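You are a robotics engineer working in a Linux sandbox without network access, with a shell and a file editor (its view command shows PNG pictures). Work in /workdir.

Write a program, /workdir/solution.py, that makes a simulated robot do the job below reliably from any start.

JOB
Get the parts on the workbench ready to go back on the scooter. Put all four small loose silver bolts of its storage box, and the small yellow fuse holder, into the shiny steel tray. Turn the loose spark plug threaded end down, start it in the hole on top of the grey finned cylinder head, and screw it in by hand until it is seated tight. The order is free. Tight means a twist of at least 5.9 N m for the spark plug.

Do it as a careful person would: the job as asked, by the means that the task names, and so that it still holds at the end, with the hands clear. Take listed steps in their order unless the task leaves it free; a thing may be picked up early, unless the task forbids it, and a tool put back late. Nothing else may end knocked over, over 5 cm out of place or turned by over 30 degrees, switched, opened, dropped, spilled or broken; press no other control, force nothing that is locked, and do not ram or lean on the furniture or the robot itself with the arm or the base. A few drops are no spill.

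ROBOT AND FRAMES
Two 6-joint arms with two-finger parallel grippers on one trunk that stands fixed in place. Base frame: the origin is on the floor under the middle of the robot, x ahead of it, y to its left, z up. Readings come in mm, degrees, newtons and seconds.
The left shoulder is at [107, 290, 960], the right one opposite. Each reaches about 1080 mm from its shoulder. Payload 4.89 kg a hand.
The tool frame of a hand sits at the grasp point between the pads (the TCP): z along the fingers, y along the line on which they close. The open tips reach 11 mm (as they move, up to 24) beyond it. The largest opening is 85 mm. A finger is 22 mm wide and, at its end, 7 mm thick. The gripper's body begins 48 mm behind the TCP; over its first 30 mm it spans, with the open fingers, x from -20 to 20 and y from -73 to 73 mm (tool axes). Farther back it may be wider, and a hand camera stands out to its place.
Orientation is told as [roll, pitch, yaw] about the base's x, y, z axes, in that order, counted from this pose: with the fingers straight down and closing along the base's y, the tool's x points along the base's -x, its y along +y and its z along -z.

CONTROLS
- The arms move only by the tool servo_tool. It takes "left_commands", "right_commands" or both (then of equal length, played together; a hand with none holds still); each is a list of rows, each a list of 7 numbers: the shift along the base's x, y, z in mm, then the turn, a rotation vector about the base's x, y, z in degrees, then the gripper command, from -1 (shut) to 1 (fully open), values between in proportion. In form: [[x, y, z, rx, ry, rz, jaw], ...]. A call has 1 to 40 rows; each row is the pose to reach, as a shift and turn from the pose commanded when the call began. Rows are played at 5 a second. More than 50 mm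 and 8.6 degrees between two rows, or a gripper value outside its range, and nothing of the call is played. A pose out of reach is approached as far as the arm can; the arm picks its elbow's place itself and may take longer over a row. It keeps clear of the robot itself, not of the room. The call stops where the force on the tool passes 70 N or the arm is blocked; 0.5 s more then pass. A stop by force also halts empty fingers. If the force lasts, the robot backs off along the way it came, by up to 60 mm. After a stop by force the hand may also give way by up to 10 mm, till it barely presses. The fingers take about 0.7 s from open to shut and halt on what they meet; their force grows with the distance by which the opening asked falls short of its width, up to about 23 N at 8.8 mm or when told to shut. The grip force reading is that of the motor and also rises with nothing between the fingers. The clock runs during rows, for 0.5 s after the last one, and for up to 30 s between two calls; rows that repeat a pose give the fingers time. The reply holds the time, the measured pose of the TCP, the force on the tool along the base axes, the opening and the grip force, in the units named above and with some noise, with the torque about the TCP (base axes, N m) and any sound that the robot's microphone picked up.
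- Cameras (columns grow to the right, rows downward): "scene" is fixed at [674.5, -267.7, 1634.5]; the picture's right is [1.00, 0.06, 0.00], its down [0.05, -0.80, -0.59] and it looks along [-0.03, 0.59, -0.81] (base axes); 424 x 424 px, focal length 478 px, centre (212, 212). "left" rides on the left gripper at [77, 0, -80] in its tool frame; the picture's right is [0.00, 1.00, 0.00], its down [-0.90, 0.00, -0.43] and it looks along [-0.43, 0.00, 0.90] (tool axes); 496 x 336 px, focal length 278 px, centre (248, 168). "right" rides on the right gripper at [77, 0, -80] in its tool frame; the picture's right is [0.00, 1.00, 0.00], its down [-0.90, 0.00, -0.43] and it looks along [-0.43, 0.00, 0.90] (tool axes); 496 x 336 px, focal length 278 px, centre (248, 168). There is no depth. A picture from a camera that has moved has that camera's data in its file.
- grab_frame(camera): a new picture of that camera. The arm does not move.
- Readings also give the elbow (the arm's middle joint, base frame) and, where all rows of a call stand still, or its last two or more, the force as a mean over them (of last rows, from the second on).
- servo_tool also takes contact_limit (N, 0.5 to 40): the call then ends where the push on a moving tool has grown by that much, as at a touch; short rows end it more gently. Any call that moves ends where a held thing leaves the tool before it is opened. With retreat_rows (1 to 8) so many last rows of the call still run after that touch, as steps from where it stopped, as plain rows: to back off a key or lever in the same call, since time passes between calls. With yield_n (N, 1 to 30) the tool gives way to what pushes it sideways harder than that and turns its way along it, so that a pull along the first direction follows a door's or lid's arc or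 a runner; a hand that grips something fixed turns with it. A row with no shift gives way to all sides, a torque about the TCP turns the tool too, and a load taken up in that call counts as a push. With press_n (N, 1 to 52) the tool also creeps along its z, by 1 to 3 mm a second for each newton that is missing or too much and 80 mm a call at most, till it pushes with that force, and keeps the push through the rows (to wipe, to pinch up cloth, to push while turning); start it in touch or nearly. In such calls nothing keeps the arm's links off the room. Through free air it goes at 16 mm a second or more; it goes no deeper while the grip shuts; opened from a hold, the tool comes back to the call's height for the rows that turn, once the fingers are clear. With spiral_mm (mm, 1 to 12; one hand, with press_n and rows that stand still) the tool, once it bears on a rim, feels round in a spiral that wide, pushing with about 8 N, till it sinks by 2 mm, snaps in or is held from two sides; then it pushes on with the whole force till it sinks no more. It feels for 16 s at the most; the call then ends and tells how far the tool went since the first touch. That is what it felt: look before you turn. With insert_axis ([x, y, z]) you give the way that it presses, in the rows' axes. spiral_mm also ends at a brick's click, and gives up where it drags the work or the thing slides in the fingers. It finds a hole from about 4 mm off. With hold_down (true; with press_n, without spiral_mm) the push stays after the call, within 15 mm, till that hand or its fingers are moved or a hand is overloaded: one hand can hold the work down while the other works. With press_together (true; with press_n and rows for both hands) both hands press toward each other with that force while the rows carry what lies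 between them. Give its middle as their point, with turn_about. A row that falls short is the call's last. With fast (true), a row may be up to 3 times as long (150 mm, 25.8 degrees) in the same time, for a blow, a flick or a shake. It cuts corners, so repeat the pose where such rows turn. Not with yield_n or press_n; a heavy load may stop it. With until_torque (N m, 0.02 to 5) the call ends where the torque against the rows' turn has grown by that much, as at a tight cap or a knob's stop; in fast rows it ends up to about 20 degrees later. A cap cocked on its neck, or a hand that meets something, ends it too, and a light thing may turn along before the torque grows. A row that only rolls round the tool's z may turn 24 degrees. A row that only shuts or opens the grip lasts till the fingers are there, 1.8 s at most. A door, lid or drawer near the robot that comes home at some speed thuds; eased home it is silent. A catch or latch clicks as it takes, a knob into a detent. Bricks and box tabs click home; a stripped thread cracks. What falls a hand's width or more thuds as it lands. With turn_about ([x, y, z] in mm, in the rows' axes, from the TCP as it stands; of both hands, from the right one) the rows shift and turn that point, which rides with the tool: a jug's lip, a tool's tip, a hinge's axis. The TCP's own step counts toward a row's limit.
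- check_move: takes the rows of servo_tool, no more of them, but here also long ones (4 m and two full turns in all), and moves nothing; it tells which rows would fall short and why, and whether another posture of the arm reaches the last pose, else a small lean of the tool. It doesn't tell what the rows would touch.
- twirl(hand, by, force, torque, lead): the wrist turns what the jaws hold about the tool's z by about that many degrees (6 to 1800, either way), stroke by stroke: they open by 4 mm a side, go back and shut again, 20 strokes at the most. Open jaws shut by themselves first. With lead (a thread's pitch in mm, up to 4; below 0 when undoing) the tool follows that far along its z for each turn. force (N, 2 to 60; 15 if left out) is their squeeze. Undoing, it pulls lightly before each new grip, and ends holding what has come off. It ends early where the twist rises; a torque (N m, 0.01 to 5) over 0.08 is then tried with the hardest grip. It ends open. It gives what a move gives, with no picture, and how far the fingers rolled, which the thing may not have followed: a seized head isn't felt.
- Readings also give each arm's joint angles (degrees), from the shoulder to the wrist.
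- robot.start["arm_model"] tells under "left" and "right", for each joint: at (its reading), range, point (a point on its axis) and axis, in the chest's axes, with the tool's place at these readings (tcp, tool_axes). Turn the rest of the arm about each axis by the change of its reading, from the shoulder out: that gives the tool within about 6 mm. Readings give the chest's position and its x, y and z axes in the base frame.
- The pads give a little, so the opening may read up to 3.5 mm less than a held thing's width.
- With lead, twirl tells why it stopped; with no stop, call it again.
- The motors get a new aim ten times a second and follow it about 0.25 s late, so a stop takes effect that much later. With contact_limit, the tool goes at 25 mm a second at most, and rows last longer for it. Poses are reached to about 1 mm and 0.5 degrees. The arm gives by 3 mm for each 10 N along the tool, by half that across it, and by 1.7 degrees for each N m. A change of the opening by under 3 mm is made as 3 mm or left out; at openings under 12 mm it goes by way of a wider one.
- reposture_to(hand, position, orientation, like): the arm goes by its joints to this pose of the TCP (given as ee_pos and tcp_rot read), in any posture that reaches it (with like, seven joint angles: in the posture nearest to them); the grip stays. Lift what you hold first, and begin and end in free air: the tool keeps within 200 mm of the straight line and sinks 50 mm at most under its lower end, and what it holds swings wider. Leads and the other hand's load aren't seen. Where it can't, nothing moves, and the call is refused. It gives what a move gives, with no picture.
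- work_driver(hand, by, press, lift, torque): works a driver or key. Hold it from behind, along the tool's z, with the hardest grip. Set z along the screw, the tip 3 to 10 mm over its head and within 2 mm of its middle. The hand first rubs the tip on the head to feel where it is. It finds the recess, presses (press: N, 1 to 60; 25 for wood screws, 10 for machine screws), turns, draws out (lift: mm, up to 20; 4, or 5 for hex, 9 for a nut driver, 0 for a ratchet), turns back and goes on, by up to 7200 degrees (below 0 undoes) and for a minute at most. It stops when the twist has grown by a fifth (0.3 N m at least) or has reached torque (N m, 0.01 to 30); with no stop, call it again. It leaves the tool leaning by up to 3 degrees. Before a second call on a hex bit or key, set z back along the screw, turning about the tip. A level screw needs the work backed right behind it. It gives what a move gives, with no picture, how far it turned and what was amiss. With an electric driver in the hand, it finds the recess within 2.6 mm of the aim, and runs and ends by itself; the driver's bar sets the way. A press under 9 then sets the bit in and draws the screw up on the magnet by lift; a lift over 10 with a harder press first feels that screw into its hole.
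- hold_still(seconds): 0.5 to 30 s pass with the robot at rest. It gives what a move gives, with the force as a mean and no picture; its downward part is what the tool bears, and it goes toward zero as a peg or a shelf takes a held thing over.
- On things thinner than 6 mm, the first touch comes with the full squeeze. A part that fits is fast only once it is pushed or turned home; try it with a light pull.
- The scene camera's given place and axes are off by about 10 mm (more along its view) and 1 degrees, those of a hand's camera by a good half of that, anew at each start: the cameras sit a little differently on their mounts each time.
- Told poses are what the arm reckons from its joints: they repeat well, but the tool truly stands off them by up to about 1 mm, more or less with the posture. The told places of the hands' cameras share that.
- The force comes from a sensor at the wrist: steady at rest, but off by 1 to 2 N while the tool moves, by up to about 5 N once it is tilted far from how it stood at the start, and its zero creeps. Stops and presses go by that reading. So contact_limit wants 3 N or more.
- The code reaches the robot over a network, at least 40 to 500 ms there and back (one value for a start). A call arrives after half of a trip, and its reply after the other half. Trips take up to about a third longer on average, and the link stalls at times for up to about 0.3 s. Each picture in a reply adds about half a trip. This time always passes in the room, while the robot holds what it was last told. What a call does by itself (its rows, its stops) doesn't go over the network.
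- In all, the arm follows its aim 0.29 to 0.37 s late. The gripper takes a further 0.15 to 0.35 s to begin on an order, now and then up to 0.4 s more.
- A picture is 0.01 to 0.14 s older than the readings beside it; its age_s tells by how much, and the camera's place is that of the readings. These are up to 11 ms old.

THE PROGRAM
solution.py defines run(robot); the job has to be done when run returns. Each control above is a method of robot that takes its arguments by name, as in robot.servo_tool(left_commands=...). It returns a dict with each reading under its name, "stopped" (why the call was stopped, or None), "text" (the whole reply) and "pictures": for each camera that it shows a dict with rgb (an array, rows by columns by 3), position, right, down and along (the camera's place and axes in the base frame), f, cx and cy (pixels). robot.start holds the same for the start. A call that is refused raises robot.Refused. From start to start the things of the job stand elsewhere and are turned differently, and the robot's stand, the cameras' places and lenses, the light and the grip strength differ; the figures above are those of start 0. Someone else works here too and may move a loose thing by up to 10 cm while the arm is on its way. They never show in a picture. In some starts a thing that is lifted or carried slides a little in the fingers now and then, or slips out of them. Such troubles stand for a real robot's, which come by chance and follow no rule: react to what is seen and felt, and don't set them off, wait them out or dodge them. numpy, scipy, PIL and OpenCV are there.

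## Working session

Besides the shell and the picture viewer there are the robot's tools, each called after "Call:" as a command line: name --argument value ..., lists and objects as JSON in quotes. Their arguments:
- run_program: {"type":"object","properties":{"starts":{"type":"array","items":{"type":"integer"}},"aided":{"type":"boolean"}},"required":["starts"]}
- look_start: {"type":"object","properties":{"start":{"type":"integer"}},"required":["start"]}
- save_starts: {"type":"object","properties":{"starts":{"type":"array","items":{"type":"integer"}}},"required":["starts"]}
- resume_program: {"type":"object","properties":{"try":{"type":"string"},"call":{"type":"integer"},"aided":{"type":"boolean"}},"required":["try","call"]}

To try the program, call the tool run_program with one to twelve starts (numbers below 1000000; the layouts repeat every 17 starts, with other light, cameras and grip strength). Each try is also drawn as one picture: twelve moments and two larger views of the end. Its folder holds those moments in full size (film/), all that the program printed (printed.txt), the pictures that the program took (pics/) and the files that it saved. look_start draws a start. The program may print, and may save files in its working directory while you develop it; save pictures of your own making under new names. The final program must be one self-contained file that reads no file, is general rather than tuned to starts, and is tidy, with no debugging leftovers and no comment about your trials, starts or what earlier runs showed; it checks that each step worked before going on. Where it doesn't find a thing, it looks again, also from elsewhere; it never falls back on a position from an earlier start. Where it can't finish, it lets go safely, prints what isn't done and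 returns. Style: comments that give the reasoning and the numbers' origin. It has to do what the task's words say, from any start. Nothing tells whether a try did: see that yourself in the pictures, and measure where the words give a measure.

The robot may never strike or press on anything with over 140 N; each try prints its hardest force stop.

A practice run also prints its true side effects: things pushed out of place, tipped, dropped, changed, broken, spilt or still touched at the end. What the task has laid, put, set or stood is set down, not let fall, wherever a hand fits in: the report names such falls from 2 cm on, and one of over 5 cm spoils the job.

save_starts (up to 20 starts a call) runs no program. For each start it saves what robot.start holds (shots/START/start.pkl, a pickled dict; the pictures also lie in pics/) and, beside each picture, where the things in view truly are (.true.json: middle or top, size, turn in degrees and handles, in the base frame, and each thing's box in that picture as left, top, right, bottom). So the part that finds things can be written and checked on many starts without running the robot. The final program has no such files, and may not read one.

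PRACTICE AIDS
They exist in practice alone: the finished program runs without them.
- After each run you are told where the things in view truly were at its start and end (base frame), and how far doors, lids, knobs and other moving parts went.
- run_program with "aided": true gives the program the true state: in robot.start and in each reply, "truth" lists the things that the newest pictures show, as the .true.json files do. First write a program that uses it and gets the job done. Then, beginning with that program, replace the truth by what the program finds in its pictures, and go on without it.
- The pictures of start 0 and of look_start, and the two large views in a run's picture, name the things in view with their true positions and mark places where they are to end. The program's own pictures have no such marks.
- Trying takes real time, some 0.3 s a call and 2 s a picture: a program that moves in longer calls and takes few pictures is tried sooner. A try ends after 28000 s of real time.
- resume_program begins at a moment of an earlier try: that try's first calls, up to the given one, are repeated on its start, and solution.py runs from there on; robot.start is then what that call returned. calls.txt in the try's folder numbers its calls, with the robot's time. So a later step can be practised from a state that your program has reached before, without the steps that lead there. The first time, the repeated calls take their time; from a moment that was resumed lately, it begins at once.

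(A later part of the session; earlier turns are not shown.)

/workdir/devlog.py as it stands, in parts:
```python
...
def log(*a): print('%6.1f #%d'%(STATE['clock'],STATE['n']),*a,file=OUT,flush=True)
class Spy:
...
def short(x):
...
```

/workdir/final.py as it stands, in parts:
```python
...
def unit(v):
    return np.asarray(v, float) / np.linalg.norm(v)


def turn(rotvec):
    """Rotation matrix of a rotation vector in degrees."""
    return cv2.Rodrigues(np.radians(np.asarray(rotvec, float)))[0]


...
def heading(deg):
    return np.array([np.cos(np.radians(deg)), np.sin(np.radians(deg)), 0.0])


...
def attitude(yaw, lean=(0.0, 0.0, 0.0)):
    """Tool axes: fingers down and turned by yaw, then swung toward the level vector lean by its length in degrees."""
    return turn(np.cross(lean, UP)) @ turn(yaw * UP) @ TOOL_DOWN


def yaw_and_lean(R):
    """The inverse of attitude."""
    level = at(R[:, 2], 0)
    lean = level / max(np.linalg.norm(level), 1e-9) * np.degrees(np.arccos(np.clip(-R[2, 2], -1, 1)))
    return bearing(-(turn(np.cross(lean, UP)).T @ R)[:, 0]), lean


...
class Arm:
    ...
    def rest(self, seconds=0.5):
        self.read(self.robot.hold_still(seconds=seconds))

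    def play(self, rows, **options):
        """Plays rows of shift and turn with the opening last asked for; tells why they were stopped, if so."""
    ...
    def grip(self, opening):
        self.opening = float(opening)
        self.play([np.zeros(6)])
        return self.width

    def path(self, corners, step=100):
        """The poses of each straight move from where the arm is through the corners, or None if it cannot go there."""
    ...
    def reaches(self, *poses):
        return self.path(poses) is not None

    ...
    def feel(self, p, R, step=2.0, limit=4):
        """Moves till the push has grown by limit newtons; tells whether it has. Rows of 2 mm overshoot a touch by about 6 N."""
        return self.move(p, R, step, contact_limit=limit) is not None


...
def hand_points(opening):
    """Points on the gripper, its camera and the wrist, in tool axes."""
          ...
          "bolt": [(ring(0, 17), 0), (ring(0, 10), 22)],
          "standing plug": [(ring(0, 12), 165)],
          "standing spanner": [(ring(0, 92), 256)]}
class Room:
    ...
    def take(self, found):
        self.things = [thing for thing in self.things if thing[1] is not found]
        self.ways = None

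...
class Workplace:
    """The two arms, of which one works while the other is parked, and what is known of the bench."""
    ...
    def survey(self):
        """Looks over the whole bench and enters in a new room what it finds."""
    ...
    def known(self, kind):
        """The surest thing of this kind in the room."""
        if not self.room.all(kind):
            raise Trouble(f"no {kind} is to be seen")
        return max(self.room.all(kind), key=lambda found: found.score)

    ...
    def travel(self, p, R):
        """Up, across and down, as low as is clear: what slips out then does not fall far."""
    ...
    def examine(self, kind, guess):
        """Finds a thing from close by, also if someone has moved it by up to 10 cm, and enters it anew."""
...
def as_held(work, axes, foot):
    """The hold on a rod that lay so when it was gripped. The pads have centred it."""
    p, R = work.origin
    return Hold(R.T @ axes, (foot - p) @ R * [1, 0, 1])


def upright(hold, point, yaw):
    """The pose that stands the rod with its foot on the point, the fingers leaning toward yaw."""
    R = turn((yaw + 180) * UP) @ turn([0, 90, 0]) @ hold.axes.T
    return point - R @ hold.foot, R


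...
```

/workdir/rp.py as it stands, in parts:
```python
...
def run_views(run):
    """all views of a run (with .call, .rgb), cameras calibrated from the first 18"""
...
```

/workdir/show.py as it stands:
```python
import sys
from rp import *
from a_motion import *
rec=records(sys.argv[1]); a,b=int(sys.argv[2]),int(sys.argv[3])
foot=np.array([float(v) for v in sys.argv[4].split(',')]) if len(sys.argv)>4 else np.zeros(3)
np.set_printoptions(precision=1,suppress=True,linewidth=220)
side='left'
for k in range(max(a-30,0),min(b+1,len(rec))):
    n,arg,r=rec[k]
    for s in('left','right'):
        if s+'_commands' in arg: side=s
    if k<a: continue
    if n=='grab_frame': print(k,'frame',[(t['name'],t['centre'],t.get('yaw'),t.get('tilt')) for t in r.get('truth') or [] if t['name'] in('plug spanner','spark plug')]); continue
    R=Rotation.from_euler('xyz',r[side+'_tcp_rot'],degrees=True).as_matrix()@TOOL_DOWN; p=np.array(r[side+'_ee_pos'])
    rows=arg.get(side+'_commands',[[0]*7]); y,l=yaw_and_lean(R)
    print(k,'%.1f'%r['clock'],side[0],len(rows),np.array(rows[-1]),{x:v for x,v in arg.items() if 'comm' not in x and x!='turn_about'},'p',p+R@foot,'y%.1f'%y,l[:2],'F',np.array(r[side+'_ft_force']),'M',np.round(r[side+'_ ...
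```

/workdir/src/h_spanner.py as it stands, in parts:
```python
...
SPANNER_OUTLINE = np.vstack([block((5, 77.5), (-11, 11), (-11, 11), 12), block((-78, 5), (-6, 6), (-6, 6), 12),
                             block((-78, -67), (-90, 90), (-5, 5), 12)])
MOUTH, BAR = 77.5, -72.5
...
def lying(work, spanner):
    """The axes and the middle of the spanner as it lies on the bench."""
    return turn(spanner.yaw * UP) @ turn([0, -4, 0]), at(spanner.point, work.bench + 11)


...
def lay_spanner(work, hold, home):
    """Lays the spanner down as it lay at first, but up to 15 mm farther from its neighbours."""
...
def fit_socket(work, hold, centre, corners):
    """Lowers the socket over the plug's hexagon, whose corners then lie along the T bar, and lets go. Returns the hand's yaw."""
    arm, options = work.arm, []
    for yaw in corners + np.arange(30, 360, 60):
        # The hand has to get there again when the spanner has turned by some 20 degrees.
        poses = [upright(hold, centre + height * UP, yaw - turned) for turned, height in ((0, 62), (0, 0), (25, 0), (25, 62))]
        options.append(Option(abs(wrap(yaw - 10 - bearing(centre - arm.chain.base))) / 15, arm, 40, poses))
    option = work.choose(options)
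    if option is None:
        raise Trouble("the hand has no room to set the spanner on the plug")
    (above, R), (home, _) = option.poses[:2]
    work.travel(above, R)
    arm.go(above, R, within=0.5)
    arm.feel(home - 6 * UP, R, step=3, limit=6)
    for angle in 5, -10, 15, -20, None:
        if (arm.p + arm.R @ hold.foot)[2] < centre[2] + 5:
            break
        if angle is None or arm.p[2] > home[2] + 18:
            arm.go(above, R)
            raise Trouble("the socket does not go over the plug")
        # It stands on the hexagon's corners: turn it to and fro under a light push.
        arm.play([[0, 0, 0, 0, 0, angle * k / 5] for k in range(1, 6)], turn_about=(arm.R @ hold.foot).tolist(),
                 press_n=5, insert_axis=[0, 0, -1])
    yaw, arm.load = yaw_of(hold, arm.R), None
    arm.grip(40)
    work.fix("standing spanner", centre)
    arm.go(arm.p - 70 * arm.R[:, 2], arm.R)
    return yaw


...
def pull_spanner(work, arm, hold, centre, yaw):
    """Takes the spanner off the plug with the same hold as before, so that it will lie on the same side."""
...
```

```bash
cd /workdir; cut -c1-520 runs/028_start0/log.txt
```

```text
 515.5 #0 start [905.2 367.2 960.3] 11.6
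 520.0 #3    stopped: stopped in row 9 (left hand): the force on the tool changed by as much
 520.0 #3 try 0 0 0 -> [905.2 367.9 943.8]
 524.7 #4    stopped: stopped in row 2 (left hand): it sank and bears again, or is held from
 524.7 #4    spiral [903.9 369.9 935.7] 30.223510193954812 [0.8 1.7 0.5] clock: 524.7 | left_ee_pos: [888.8, 360.4, 1035.5] | left_tcp_rot: [0.8, -66.4, 29.7] | left_ft_force: [0.8, 1.7, 0.5] | left_mean force: [0.84, 1.68, 4.63] | left_moment: [-0.17, 0.0, -0.12] | left_grip_width: 11.6 | left_grip_force: 22.9 | left_joint angles: [3.4, 42.0, 0.0, 84.3, 188.5, 120.8, 14.7] | left_elbow: [344.0, 395.9, 1276.0] | right_e
 531.8 #5    stopped: stopped in row 2 (left hand): it sank and bears again, or is held from
 531.8 #5    spiral [904.9 367.4 907.1] 30.327507651871894 [0.8 1.8 0.9] clock: 531.8 | left_ee_pos: [889.2, 357.5, 1006.8] | left_tcp_rot: [0.8, -66.8, 29.8] | left_ft_force: [0.8, 1.8, 0.9] | left_mean force: [0.17, 1.6, 3.51] | left_moment: [-0.15, 0.03, -0.05] | left_grip_width: 11.6 | left_grip_force: 22.6 | left_joint angles: [3.7, 44.7, 0.0, 84.7, 191.9, 121.2, 14.8] | left_elbow: [357.9, 393.8, 1261.7] | right_e
 549.2 #6    spiral [905.3 366.8 905.5] 31.659011196413143 [0.1 3.9 5.2] clock: 549.2 | left_ee_pos: [889.9, 355.4, 1005.0] | left_tcp_rot: [2.2, -67.1, 30.2] | left_ft_force: [0.1, 3.9, 5.2] | left_mean force: [0.53, 1.72, 5.68] | left_moment: [0.05, -0.07, -0.16] | left_grip_width: 11.6 | left_grip_force: 22.8 | left_joint angles: [4.5, 45.6, 0.0, 83.4, 191.2, 123.8, 15.4] | left_elbow: [361.9, 388.8, 1257.0] | right_
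 566.2 #7    spiral [903.7 363.9 904.4] 30.36244516072896 [1.4 0.8 5.1] clock: 566.2 | left_ee_pos: [887.8, 354.0, 1004.0] | left_tcp_rot: [0.7, -66.9, 29.9] | left_ft_force: [1.4, 0.8, 5.1] | left_mean force: [0.57, 1.95, 5.7] | left_moment: [-0.24, -0.1, -0.17] | left_grip_width: 11.6 | left_grip_force: 23.3 | left_joint angles: [4.0, 44.9, 0.0, 84.9, 192.4, 121.5, 14.9] | left_elbow: [358.9, 392.0, 1261.2] | right_e
 566.2 #8 [([905.0, 365.0, 986.0], 136.0, 1)]
 575.7 #13    stopped: stopped in row 22 (left hand): the force on the tool changed by as muc
 575.7 #13 try 0 0 0 -> [905.6 367.7 904.4]
 593.1 #14    spiral [905.7 366.8 902.7] 31.248131746792442 [0.9 4.2 5.6] clock: 593.1 | left_ee_pos: [890.9, 356.1, 1002.4] | left_tcp_rot: [1.9, -66.6, 30.0] | left_ft_force: [0.9, 4.2, 5.6] | left_mean force: [0.95, 1.54, 5.8] | left_moment: [0.09, 0.07, -0.08] | left_grip_width: 11.6 | left_grip_force: 23.4 | left_joint angles: [4.2, 45.5, 0.0, 83.6, 190.9, 122.9, 15.4] | left_elbow: [361.9, 391.1, 1258.0] | right_ee
 610.1 #15    spiral [907.4 365.7 901.6] 31.584684099143757 [1.1 2.7 4.1] clock: 610.1 | left_ee_pos: [892.5, 354.9, 1001.3] | left_tcp_rot: [1.8, -66.7, 30.4] | left_ft_force: [1.1, 2.7, 4.1] | left_mean force: [0.49, 1.87, 5.81] | left_moment: [0.02, -0.03, -0.08] | left_grip_width: 11.6 | left_grip_force: 23.0 | left_joint angles: [4.4, 45.9, 0.0, 83.2, 190.8, 123.3, 15.7] | left_elbow: [363.9, 390.0, 1256.0] | right_
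 610.1 #16 [([909.0, 366.0, 986.0], 136.0, 2)]
 617.8 #19    stopped: stopped in row 23 (left hand): the force on the tool changed by as muc
 617.8 #19 try 3 0 0 -> [908.6 368.  901.5]
 617.8 #20 [([911.0, 369.0, 986.0], 135.0, 3)]
 626.4 #24    stopped: stopped in row 22 (left hand): the force on the tool changed by as muc
 626.4 #24 try 0 3 0 -> [905.3 370.6 902. ]
 643.8 #25    spiral [903.  369.9 900.2] 29.340732348596365 [ 0.5 -3.8  5.9] clock: 643.8 | left_ee_pos: [888.1, 361.9, 1000.1] | left_tcp_rot: [-0.4, -65.9, 29.6] | left_ft_force: [0.5, -3.8, 5.9] | left_mean force: [0.38, 0.3, 5.89] | left_moment: [-0.37, -0.09, -0.07] | left_grip_width: 11.6 | left_grip_force: 22.9 | left_joint angles: [2.8, 44.4, 0.0, 85.9, 192.5, 118.9, 14.5] | left_elbow: [355.9, 398.0, 1264.0] | righ
 643.8 #26 [([906.0, 372.0, 986.0], 134.0, 1)]
 652.9 #30    stopped: stopped in row 23 (left hand): the force on the tool changed by as muc
 652.9 #30 try -3 0 3 -> [902.3 367.8 900.6]
 652.9 #31 [([905.0, 369.0, 987.0], 138.0, 2)]
 663.0 #36    stopped: stopped in row 23 (left hand): the force on the tool changed by as muc
 663.0 #36 try 0 -3 -3 -> [905.1 364.9 900.8]
 663.0 #37 [([907.0, 366.0, 987.0], 132.0, 2)]
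 671.9 #41    stopped: stopped in row 23 (left hand): the force on the tool changed by as muc
 671.9 #41 try 0 0 0 -> [905.2 368.3 900.5]
 671.9 #42 [([908.0, 369.0, 987.0], 135.0, 2)]
```

```bash
cd /workdir; python show.py 027_start13 265 330 | grep -i "spanner" | head -3; ls runs/028_start0/ runs/028_start0/pics runs/028_start0/film; python show.py 027_start0 245 253 84.3,0,56.3
```

```text
271 frame [('plug spanner', [850.0, -130.0, 975.0], 26.0, 0)]
274 frame [('plug spanner', [850.0, -130.0, 975.0], 26.0, 0), ('spark plug', [850.0, -130.0, 912.0], 146.0, 0)]
277 frame [('plug spanner', [850.0, -130.0, 975.0], 26.0, 0), ('spark plug', [850.0, -130.0, 912.0], 146.0, 0)]
runs/028_start0/:
calls.txt
film
film.png
log.txt
pics
printed.txt
rec.pkl
solution.py

runs/028_start0/film:
00_0s.png
01_24s.png
02_61s.png
03_85s.png
04_144s.png
05_211s.png
06_264s.png
07_371s.png
08_462s.png
09_566s.png
10_663s.png
11_673s.png

runs/028_start0/pics:
307_scene.json
307_scene.png
316_scene.json
316_scene.png
320_scene.json
320_scene.png
326_scene.json
326_scene.png
331_scene.json
331_scene.png
337_scene.json
337_scene.png
342_scene.json
342_scene.png
245 frame [('plug spanner', [766.0, 635.0, 811.0], 45.0, 94), ('spark plug', [905.0, 368.0, 912.0], 120.0, 0)]
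246 497.1 l 4 [ 51.1 -53.1 -67.1  19.9  19.4   1.2  -0.2] {} p [709.2 688.9 924.9] y-44.4 [-19.9  19.8] F [-0.9 -0.2  0.1] M [-0.01, -0.18, -0.03] w 35.2 
247 498.3 l 2 [ -0.7  -0.1 -79.8  -0.3   0.1  -0.4  -0.2] {} p [709.1 688.8 845.3] y-45.0 [-20.1  19.5] F [-0.8  0.   0.4] M [-0.05, -0.16, -0.02] w 35.2 
248 499.4 l 1 [-0.1  0.5 -0.3  0.2 -0.2  0.1 -0.2] {} p [709.1 690.2 844.6] y-45.0 [-19.6  20. ] F [-0.6 -0.3 -0.5] M [0.05, -0.1, -0.04] w 35.2 
249 500.4 l 1 [ 0.2 -0.7  0.4 -0.2  0.2  0.2 -0.2] {} p [708.4 688.6 844.8] y-44.6 [-20.1  19.3] F [-0.9  0.1  0. ] M [-0.04, -0.18, -0.03] w 35.2 
250 502.6 l 7 [  0.1   0.2 -28.    0.3  -0.2  -0.3  -0.2] {'contact_limit': 4} p [708.9 688.7 816.8] y-44.9 [-19.7  19.9] F [-0.8 -0.2  0.4] M [-0.02, -0.18, -0.03] w 35.2 
251 504.2 l 1 [ 0.  0.  0.  0.  0.  0. -1.] {} p [708.8 688.7 816.8] y-44.9 [-19.8  19.8] F [-0.6  0.   0.8] M [-0.09, -0.14, -0.03] w 12.0 
252 505.1 l 1 [ 0.   0.   3.  -0.1  0.1  0.1 -1. ] {} p [708.5 690.  818.8] y-44.9 [-19.8  19.8] F [-0.9  0.1 -2.8] M [-0.09, -0.14, -0.02] w 12.0 
253 506.1 l 1 [-9.  15.6  0.  -0.1  0.1  0.1 -1. ] {} p [699.7 703.8 819.8] y-44.4 [-19.9  19.6] F [-1.  -0.8 -1.9] M [-0.08, -0.17, -0.06] w 12.0 
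```

View /workdir/runs/028_start0/film.png

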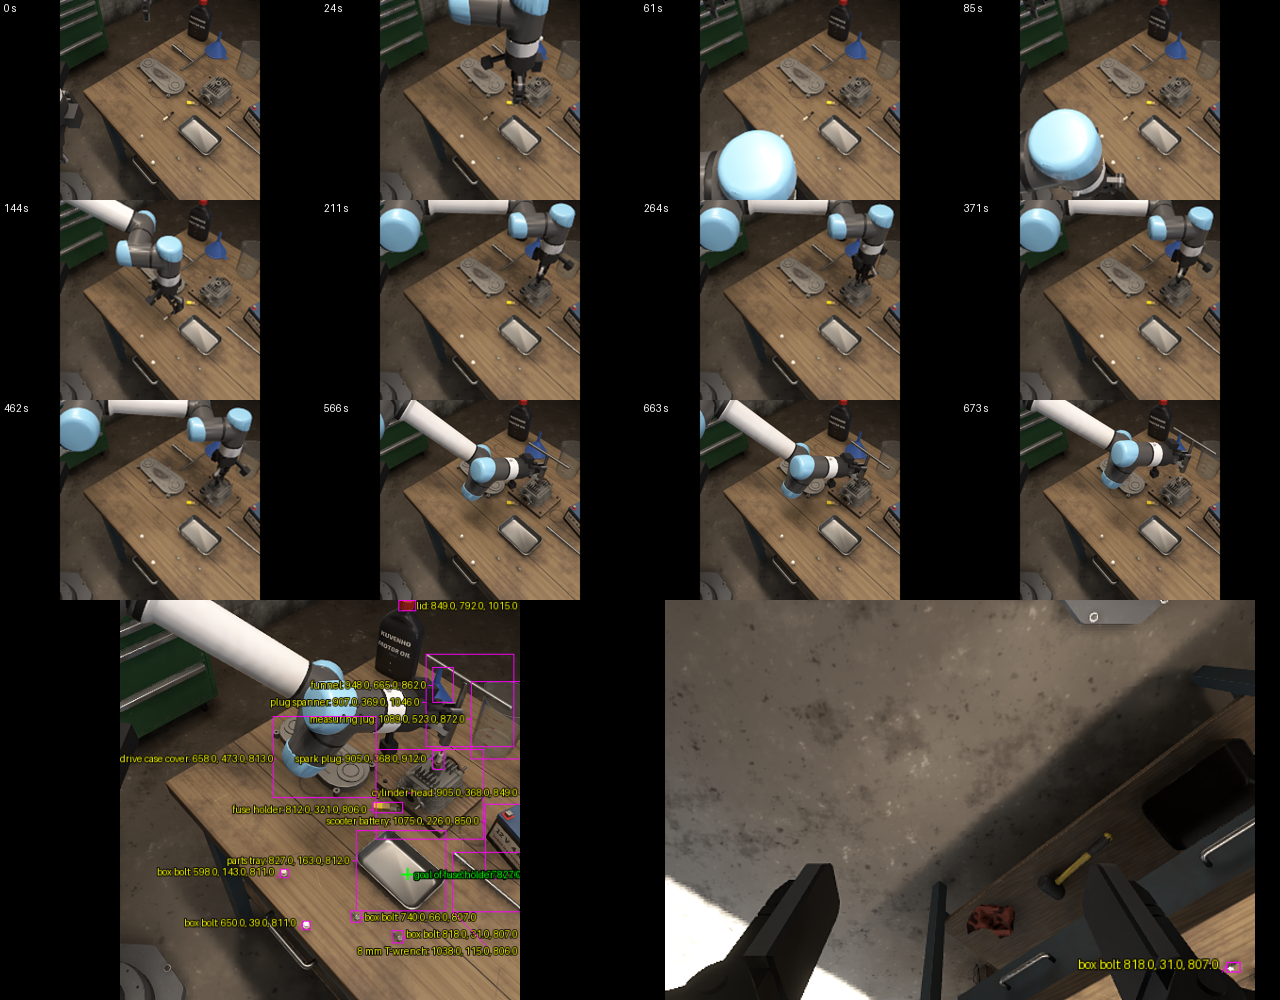

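```bash
cd /workdir; cat >> rp.py <<'E'
def restore(work,run):
    """gives a Workplace the room of a recorded run's first survey"""
    V,b,m,T=run_views(run)
    work.bench,work.marks=b,m
    work.cameras={a:next(v.camera for v in V if v.side==a.side) for a in work.arms}
    work.sweep=lambda:V[:20]; work.park=lambda a:None
    work.survey(); del work.sweep,work.park; work.surveys=1
E
python -c "
from rp import *; run_views('027_start0')"
cat > solution.py <<'E'
import sys; sys.path.insert(0,'/workdir')
from devlog import *
from rp import restore
from i_job import *
def tr(robot):
    t=robot.grab_frame(camera='scene'); return [(x['centre'],x['yaw'],x['tilt']) for x in t['truth'] if x['name']=='plug spanner']
def run(robot):
    robot=Spy(robot); work=Workplace(robot); restore(work,'027_start0'); arm=work.arm=work.arms[0]
    centre,corners=np.array([905,367.4,898.4]),120.3; work.fix('standing plug',centre); room=work.room
    try:
      for lean,rolled,off in ((28,15,0),(35,-15,0),(20,-15,0),(28,0,0),(28,15,20)):
        sp=work.examine('spanner',work.known('spanner')); room.take(sp); log('====',lean,rolled,short(sp),tr(robot))
        along=heading(sp.yaw); R=turn(rolled*along)@attitude(sp.yaw+180,lean*along)
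        axes,middle=lying(work,sp)
        def deep(opening,gap):
            p=middle-14*axes[:,0]
            low=((p+hand_points(opening)@R.T)[:,2].min()-work.bench-gap)
            return p+R[:,2]*low/-R[2,2]
        p=deep(24,1.5); arm.opening=24
        if not arm.reaches((p,R)): log('no reach'); room.put('spanner',sp); continue
        work.travel(p+28*UP,R); arm.go(p+28*UP,R,within=.6); log('feel',arm.feel(p,R,step=4),arm.p-p)
        arm.grip(15); q=deep(15,0); log('feel2',arm.feel(q,R,step=1),arm.p-q,q-p,arm.force); log('grip',arm.grip(0),arm.force)
        arm.load=(middle+SPANNER_OUTLINE@axes.T-arm.p)@arm.R; work.origin=(arm.p,arm.R)
        hold=as_held(work,axes,middle+MOUTH*axes[:,0]); hold=hold._replace(foot=(middle+MOUTH*axes[:,0]-arm.p)@arm.R-hold.axes[:,0]*0); log(short(hold))
        hold=as_held(work,axes,middle+MOUTH*axes[:,0])
        F=lambda:arm.p+arm.R@hold.foot
        yaw=30.3+off; above,R=upright(hold,centre+62*UP,yaw); work.travel(above,R); arm.go(above,R,within=.7)
        log('above',F(),arm.width,tr(robot))
        arm.feel(above-68*UP,R,step=3,limit=5); log('down',F())
        for k in range(3):
            if F()[2]<911: break
            arm.play([np.zeros(6)]*2,press_n=6,insert_axis=[0,0,-1],spiral_mm=6); log('   spiral',F(),STATE['rep']['stopped'])
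        log(tr(robot))
        if F()[2]>903:
            arm.go(arm.p+1*UP,arm.R)
            arm.load=None; arm.grip(40); work.fix('standing spanner',centre); arm.go(arm.p-70*arm.R[:,2],arm.R); log('released',tr(robot))
            middle=centre+148*UP; R=attitude(yaw+50,12*unit(at(centre-arm.chain.base,0))); arm.opening=85
            work.travel(middle+70*UP,R); arm.go(middle+70*UP,R,within=.7); log(arm.feel(middle,R,step=5)); arm.rest(); free=arm.moment[2]
            for k in range(12):
                arm.play([[0,0,0,0,0,-2*j] for j in range(1,6)],until_torque=.5); log('  turn',yaw_and_lean(arm.R)[0],arm.moment[2]-free,tr(robot))
                if arm.moment[2]-free>.3: break
            bar=yaw_and_lean(arm.R)[0]-20
            arm.play([[0,0,0,0,0,3*j] for j in range(1,8)]); arm.go(middle+60*UP,arm.R)
            pull_spanner(work,arm,hold,centre,bar); log('pulled',arm.width,tr(robot))
        else: arm.go(above,R)
        lay_spanner(work,hold,sp); log('laid',tr(robot))
    except Exception: log(traceback.format_exc())
E
```

```text
(no output)
```

Call:
resume_program --try "027_start0" --call 245 --aided true

```text
start 0: the program ran to its end; ended at 998 s after 313 calls; force stops 0; side effects: none; picture: runs/029_start0/film.png
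truly, at the start (base frame, mm): box bolt middle [818.0, 31.0, 807.0], turned -48.0 degrees; parts tray middle [827.0, 163.0, 812.0], turned -45.0 degrees; box bolt middle [740.0, 66.0, 807.0], turned -51.0 degrees; box bolt middle [650.0, 39.0, 811.0], turned 18.0 degrees; box bolt middle [598.0, 143.0, 811.0], turned 109.0 degrees; fuse holder middle [812.0, 321.0, 806.0], turned -2.0 degrees; cylinder head middle [905.0, 368.0, 849.0], turned -45.0 degrees; drive case cover middle [658.0, 473.0, 813.0], turned -45.0 degrees; plug spanner middle [766.0, 635.0, 811.0], turned 45.0 degrees; lid middle [849.0, 792.0, 1015.0], turned -35.0 degrees; spark plug middle [697.0, 245.0, 808.0], turned -45.0 degrees
truly, at the end (base frame, mm): box bolt middle [818.0, 31.0, 807.0], turned -48.0 degrees; parts tray middle [827.0, 163.0, 812.0], turned -45.0 degrees; box bolt middle [740.0, 66.0, 807.0], turned -51.0 degrees; box bolt middle [650.0, 39.0, 811.0], turned 18.0 degrees; box bolt middle [598.0, 143.0, 811.0], turned 109.0 degrees; fuse holder middle [812.0, 321.0, 806.0], turned -2.0 degrees; cylinder head middle [905.0, 368.0, 849.0], turned -45.0 degrees; plug spanner middle [751.0, 672.0, 811.0], turned 45.0 degrees; motor oil bottle middle [849.0, 792.0, 911.0], turned -35.0 degrees; funnel middle [948.0, 665.0, 862.0], turned -45.0 degrees; drive case cover middle [658.0, 473.0, 813.0], turned -45.0 degrees; spark plug middle [905.0, 368.0, 912.0], turned 119.0 degrees; measuring jug middle [1089.0, 523.0, 872.0], turned -45.0 degrees
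truly, parts that move: left bench drawer slides from 0 (shut) to 340 (open) mm: 0 at the start, 0 to 0 on the way, 0 at the end
```

```bash
cd /workdir; grep -v "stopped: stopped" runs/029_start0/log.txt | cut -c1-220
```

```text
 522.9 #3 ==== 28 15 F(1.14 [764.   634.5  811.38] 135) [([766.0, 635.0, 811.0], 45.0, 94)]
 537.8 #9 feel False [0.58 0.01 0.4 ]
 540.8 #11 feel2 False [-0.13  0.63  0.01] [-1.4   0.48 -2.41] [-0.6  0.3  0.3]
 542.2 #12 grip 11.6 [-0.3  0.2  0.3]
 542.2 #12 Hold([91.34 -1.98 40.66] [83.18 -2.09 59.56])
 554.9 #18 above [905.11 366.96 959.94] 11.6 [([906.0, 366.0, 1039.0], 120.0, 1)]
 562.0 #20 down [905.18 367.64 896.48]
 562.0 #21 [([906.0, 367.0, 976.0], 120.0, 1)]
 583.1 #33 laid [([764.0, 647.0, 811.0], 44.0, 94)]
 590.9 #40 ==== 35 -15 F(1.18 [762.   647.5  811.38] 134) [([764.0, 647.0, 811.0], 44.0, 94)]
 604.0 #46 feel False [-0.2  -0.12  0.76]
 606.8 #48 feel2 False [ 0.65  0.66 -0.11] [-0.75  1.72 -2.43] [-0.5 -1.3  0.3]
 608.1 #49 grip 11.6 [-0.3 -1.2  0. ]
 608.1 #49 Hold([85.32  1.36 52.14] [78.18  0.37 71.11])
 617.6 #54 above [905.51 367.22 960.08] 11.6 [([905.0, 370.0, 1039.0], 121.0, 1)]
 623.9 #56 down [905.53 367.65 907.31]
 623.9 #57 [([905.0, 369.0, 987.0], 121.0, 1)]
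 627.9 #61 released [([905.0, 368.0, 975.0], 120.0, 0)]
 639.8 #67 False
 642.8 #70   turn 70.57704590136653 -0.01 [([905.0, 368.0, 975.0], 120.0, 0)]
 644.8 #72   turn 60.56565236634703 -0.019999999999999997 [([905.0, 368.0, 975.0], 120.0, 0)]
 646.8 #74   turn 50.45531695187796 0.0 [([905.0, 368.0, 975.0], 120.0, 0)]
 648.6 #76   turn 46.55531695187797 0.09999999999999999 [([905.0, 368.0, 975.0], 116.0, 0)]
 650.0 #78   turn 46.25531695187797 0.11 [([905.0, 368.0, 975.0], 116.0, 0)]
 651.4 #80   turn 46.05531695187796 0.09 [([905.0, 368.0, 975.0], 115.0, 0)]
 652.7 #82   turn 46.155316951877964 0.03 [([905.0, 368.0, 975.0], 115.0, 0)]
 654.1 #84   turn 45.55531695187797 0.23 [([905.0, 368.0, 975.0], 115.0, 0)]
 655.4 #86   turn 45.744981319365266 0.09999999999999999 [([905.0, 368.0, 975.0], 115.0, 0)]
 656.8 #88   turn 45.35531695187796 0.3 [([905.0, 368.0, 975.0], 115.0, 0)]
 658.1 #90   turn 45.44498131936526 0.17 [([905.0, 368.0, 975.0], 115.0, 0)]
 659.5 #92   turn 45.35531695187796 0.29000000000000004 [([905.0, 368.0, 975.0], 115.0, 0)]
 680.1 #103 pulled 11.6 [([903.0, 368.0, 1036.0], 116.0, 1)]
 696.9 #113 laid [([749.0, 658.0, 811.0], 44.0, 94)]
 703.4 #119 ==== 20 -15 F(1.21 [748.01 658.   811.38] 135) [([749.0, 658.0, 811.0], 44.0, 94)]
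 713.1 #124 feel False [ 0.03 -0.06 -0.44]
 715.8 #126 feel2 False [0.31 0.04 0.05] [-0.18  1.09 -2.39] [-0.4 -0.7  0. ]
 717.2 #127 grip 11.6 [ 0.1 -0.1  0.3]
 717.2 #127 Hold([96.07  1.46 27.73] [88.07  0.86 46.57])
 727.2 #133 above [905.63 367.91 960.1 ] 11.6 [([905.0, 370.0, 1039.0], 121.0, 1)]
 733.5 #135 down [905.56 366.38 907.48]
 733.5 #136 [([905.0, 369.0, 987.0], 121.0, 1)]
 737.5 #140 released [([905.0, 368.0, 975.0], 121.0, 0)]
 750.9 #147 False
 753.9 #150   turn 70.35778618306288 -0.009999999999999998 [([905.0, 368.0, 975.0], 121.0, 0)]
 755.9 #152   turn 60.14630424947185 0.02 [([905.0, 368.0, 975.0], 121.0, 0)]
 758.0 #154   turn 50.236056589427335 0.02 [([905.0, 368.0, 975.0], 120.0, 0)]
 759.8 #156   turn 45.44762694307012 0.24 [([905.0, 368.0, 975.0], 115.0, 0)]
 761.1 #158   turn 45.547626943070114 0.13999999999999999 [([905.0, 368.0, 975.0], 115.0, 0)]
 762.5 #160   turn 45.246304249471855 0.29000000000000004 [([905.0, 368.0, 975.0], 115.0, 0)]
 763.8 #162   turn 45.246304249471855 0.28 [([905.0, 368.0, 975.0], 115.0, 0)]
 765.2 #164   turn 45.246304249471855 0.29000000000000004 [([905.0, 368.0, 975.0], 115.0, 0)]
 766.5 #166   turn 45.246304249471855 0.29000000000000004 [([905.0, 368.0, 975.0], 115.0, 0)]
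 767.9 #168   turn 45.246304249471855 0.27 [([905.0, 368.0, 975.0], 115.0, 0)]
 769.2 #170   turn 45.34630424947184 0.19 [([905.0, 368.0, 975.0], 115.0, 0)]
 770.6 #172   turn 45.246304249471855 0.19 [([905.0, 368.0, 975.0], 115.0, 0)]
 790.7 #182 pulled 11.6 [([905.0, 368.0, 1036.0], 116.0, 1)]
 807.6 #192 laid [([741.0, 674.0, 811.0], 46.0, 94)]
 813.6 #198 ==== 28 0 F(1.19 [739.51 672.99 811.38] 136) [([741.0, 674.0, 811.0], 46.0, 94)]
 826.9 #205 feel False [ 0.64  0.02 -0.27]
 829.4 #207 feel2 False [-0.29  0.56 -0.13] [-0.47  0.46 -1.24] [-0.8 -0.9  0.2]
 830.8 #208 grip 12.0 [-0.8 -0.2  0.4]
 830.8 #208 Hold([91.42  0.28 40.51] [83.19 -0.01 55.38])
 842.5 #215 above [904.06 367.77 960.39] 11.6 [([905.0, 368.0, 1039.0], 129.0, 11)]
 846.9 #217 down [904.89 367.32 936.44]
 860.6 #219    spiral [894.12 359.51 891.43] None
 860.6 #220 [([903.0, 364.0, 970.0], 132.0, 22)]
 878.3 #231 laid [([740.0, 673.0, 811.0], 45.0, 94)]
 886.0 #237 ==== 28 15 F(1.19 [738.51 672.99 811.38] 136) [([740.0, 673.0, 811.0], 45.0, 94)]
 898.3 #244 feel False [-0.13  0.21 -0.4 ]
 900.9 #246 feel2 False [ 0.18 -0.35  0.51] [-1.4   0.46 -2.41] [-1.   0.1  0. ]
 902.3 #247 grip 11.6 [-0.9  0.2  0.3]
 902.3 #247 Hold([91.32 -2.07 40.7 ] [83.53 -1.74 60.37])
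 915.2 #255 above [905.4  366.33 959.95] 11.6 [([907.0, 367.0, 1039.0], 140.0, 1)]
 921.5 #257 down [905.09 367.28 907.28]
 921.5 #258 [([907.0, 367.0, 987.0], 140.0, 2)]
 925.7 #262 released [([908.0, 374.0, 986.0], 140.0, 5)]
 937.8 #267 False
 940.8 #270   turn 90.58446966051291 -0.01 [([908.0, 374.0, 986.0], 140.0, 5)]
 942.8 #272   turn 80.30744363347874 -0.019999999999999997 [([908.0, 372.0, 986.0], 138.0, 3)]
 944.8 #274   turn 70.20744363347873 -0.01 [([906.0, 369.0, 986.0], 137.0, 0)]
 946.9 #276   turn 60.5100899327709 -0.03 [([906.0, 367.0, 986.0], 130.0, 0)]
 948.9 #278   turn 50.299749158890805 0.0 [([906.0, 368.0, 976.0], 118.0, 0)]
 950.7 #280   turn 45.58940883696378 0.12 [([905.0, 368.0, 975.0], 115.0, 0)]
 952.1 #282   turn 45.28940883696377 0.26 [([905.0, 368.0, 975.0], 115.0, 0)]
 953.4 #284   turn 45.48940883696377 0.11 [([905.0, 368.0, 975.0], 115.0, 0)]
 954.8 #286   turn 45.38693902806194 0.12 [([905.0, 368.0, 975.0], 115.0, 0)]
 956.2 #288   turn 45.38693902806194 0.13 [([905.0, 368.0, 975.0], 115.0, 0)]
 957.6 #290   turn 45.19719110668114 0.29000000000000004 [([905.0, 368.0, 975.0], 114.0, 0)]
 958.9 #292   turn 45.397191106681156 0.16 [([905.0, 368.0, 975.0], 115.0, 0)]
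 979.6 #302 pulled 11.6 [([906.0, 366.0, 1037.0], 115.0, 1)]
 997.6 #313 laid [([751.0, 672.0, 811.0], 45.0, 94)]
```

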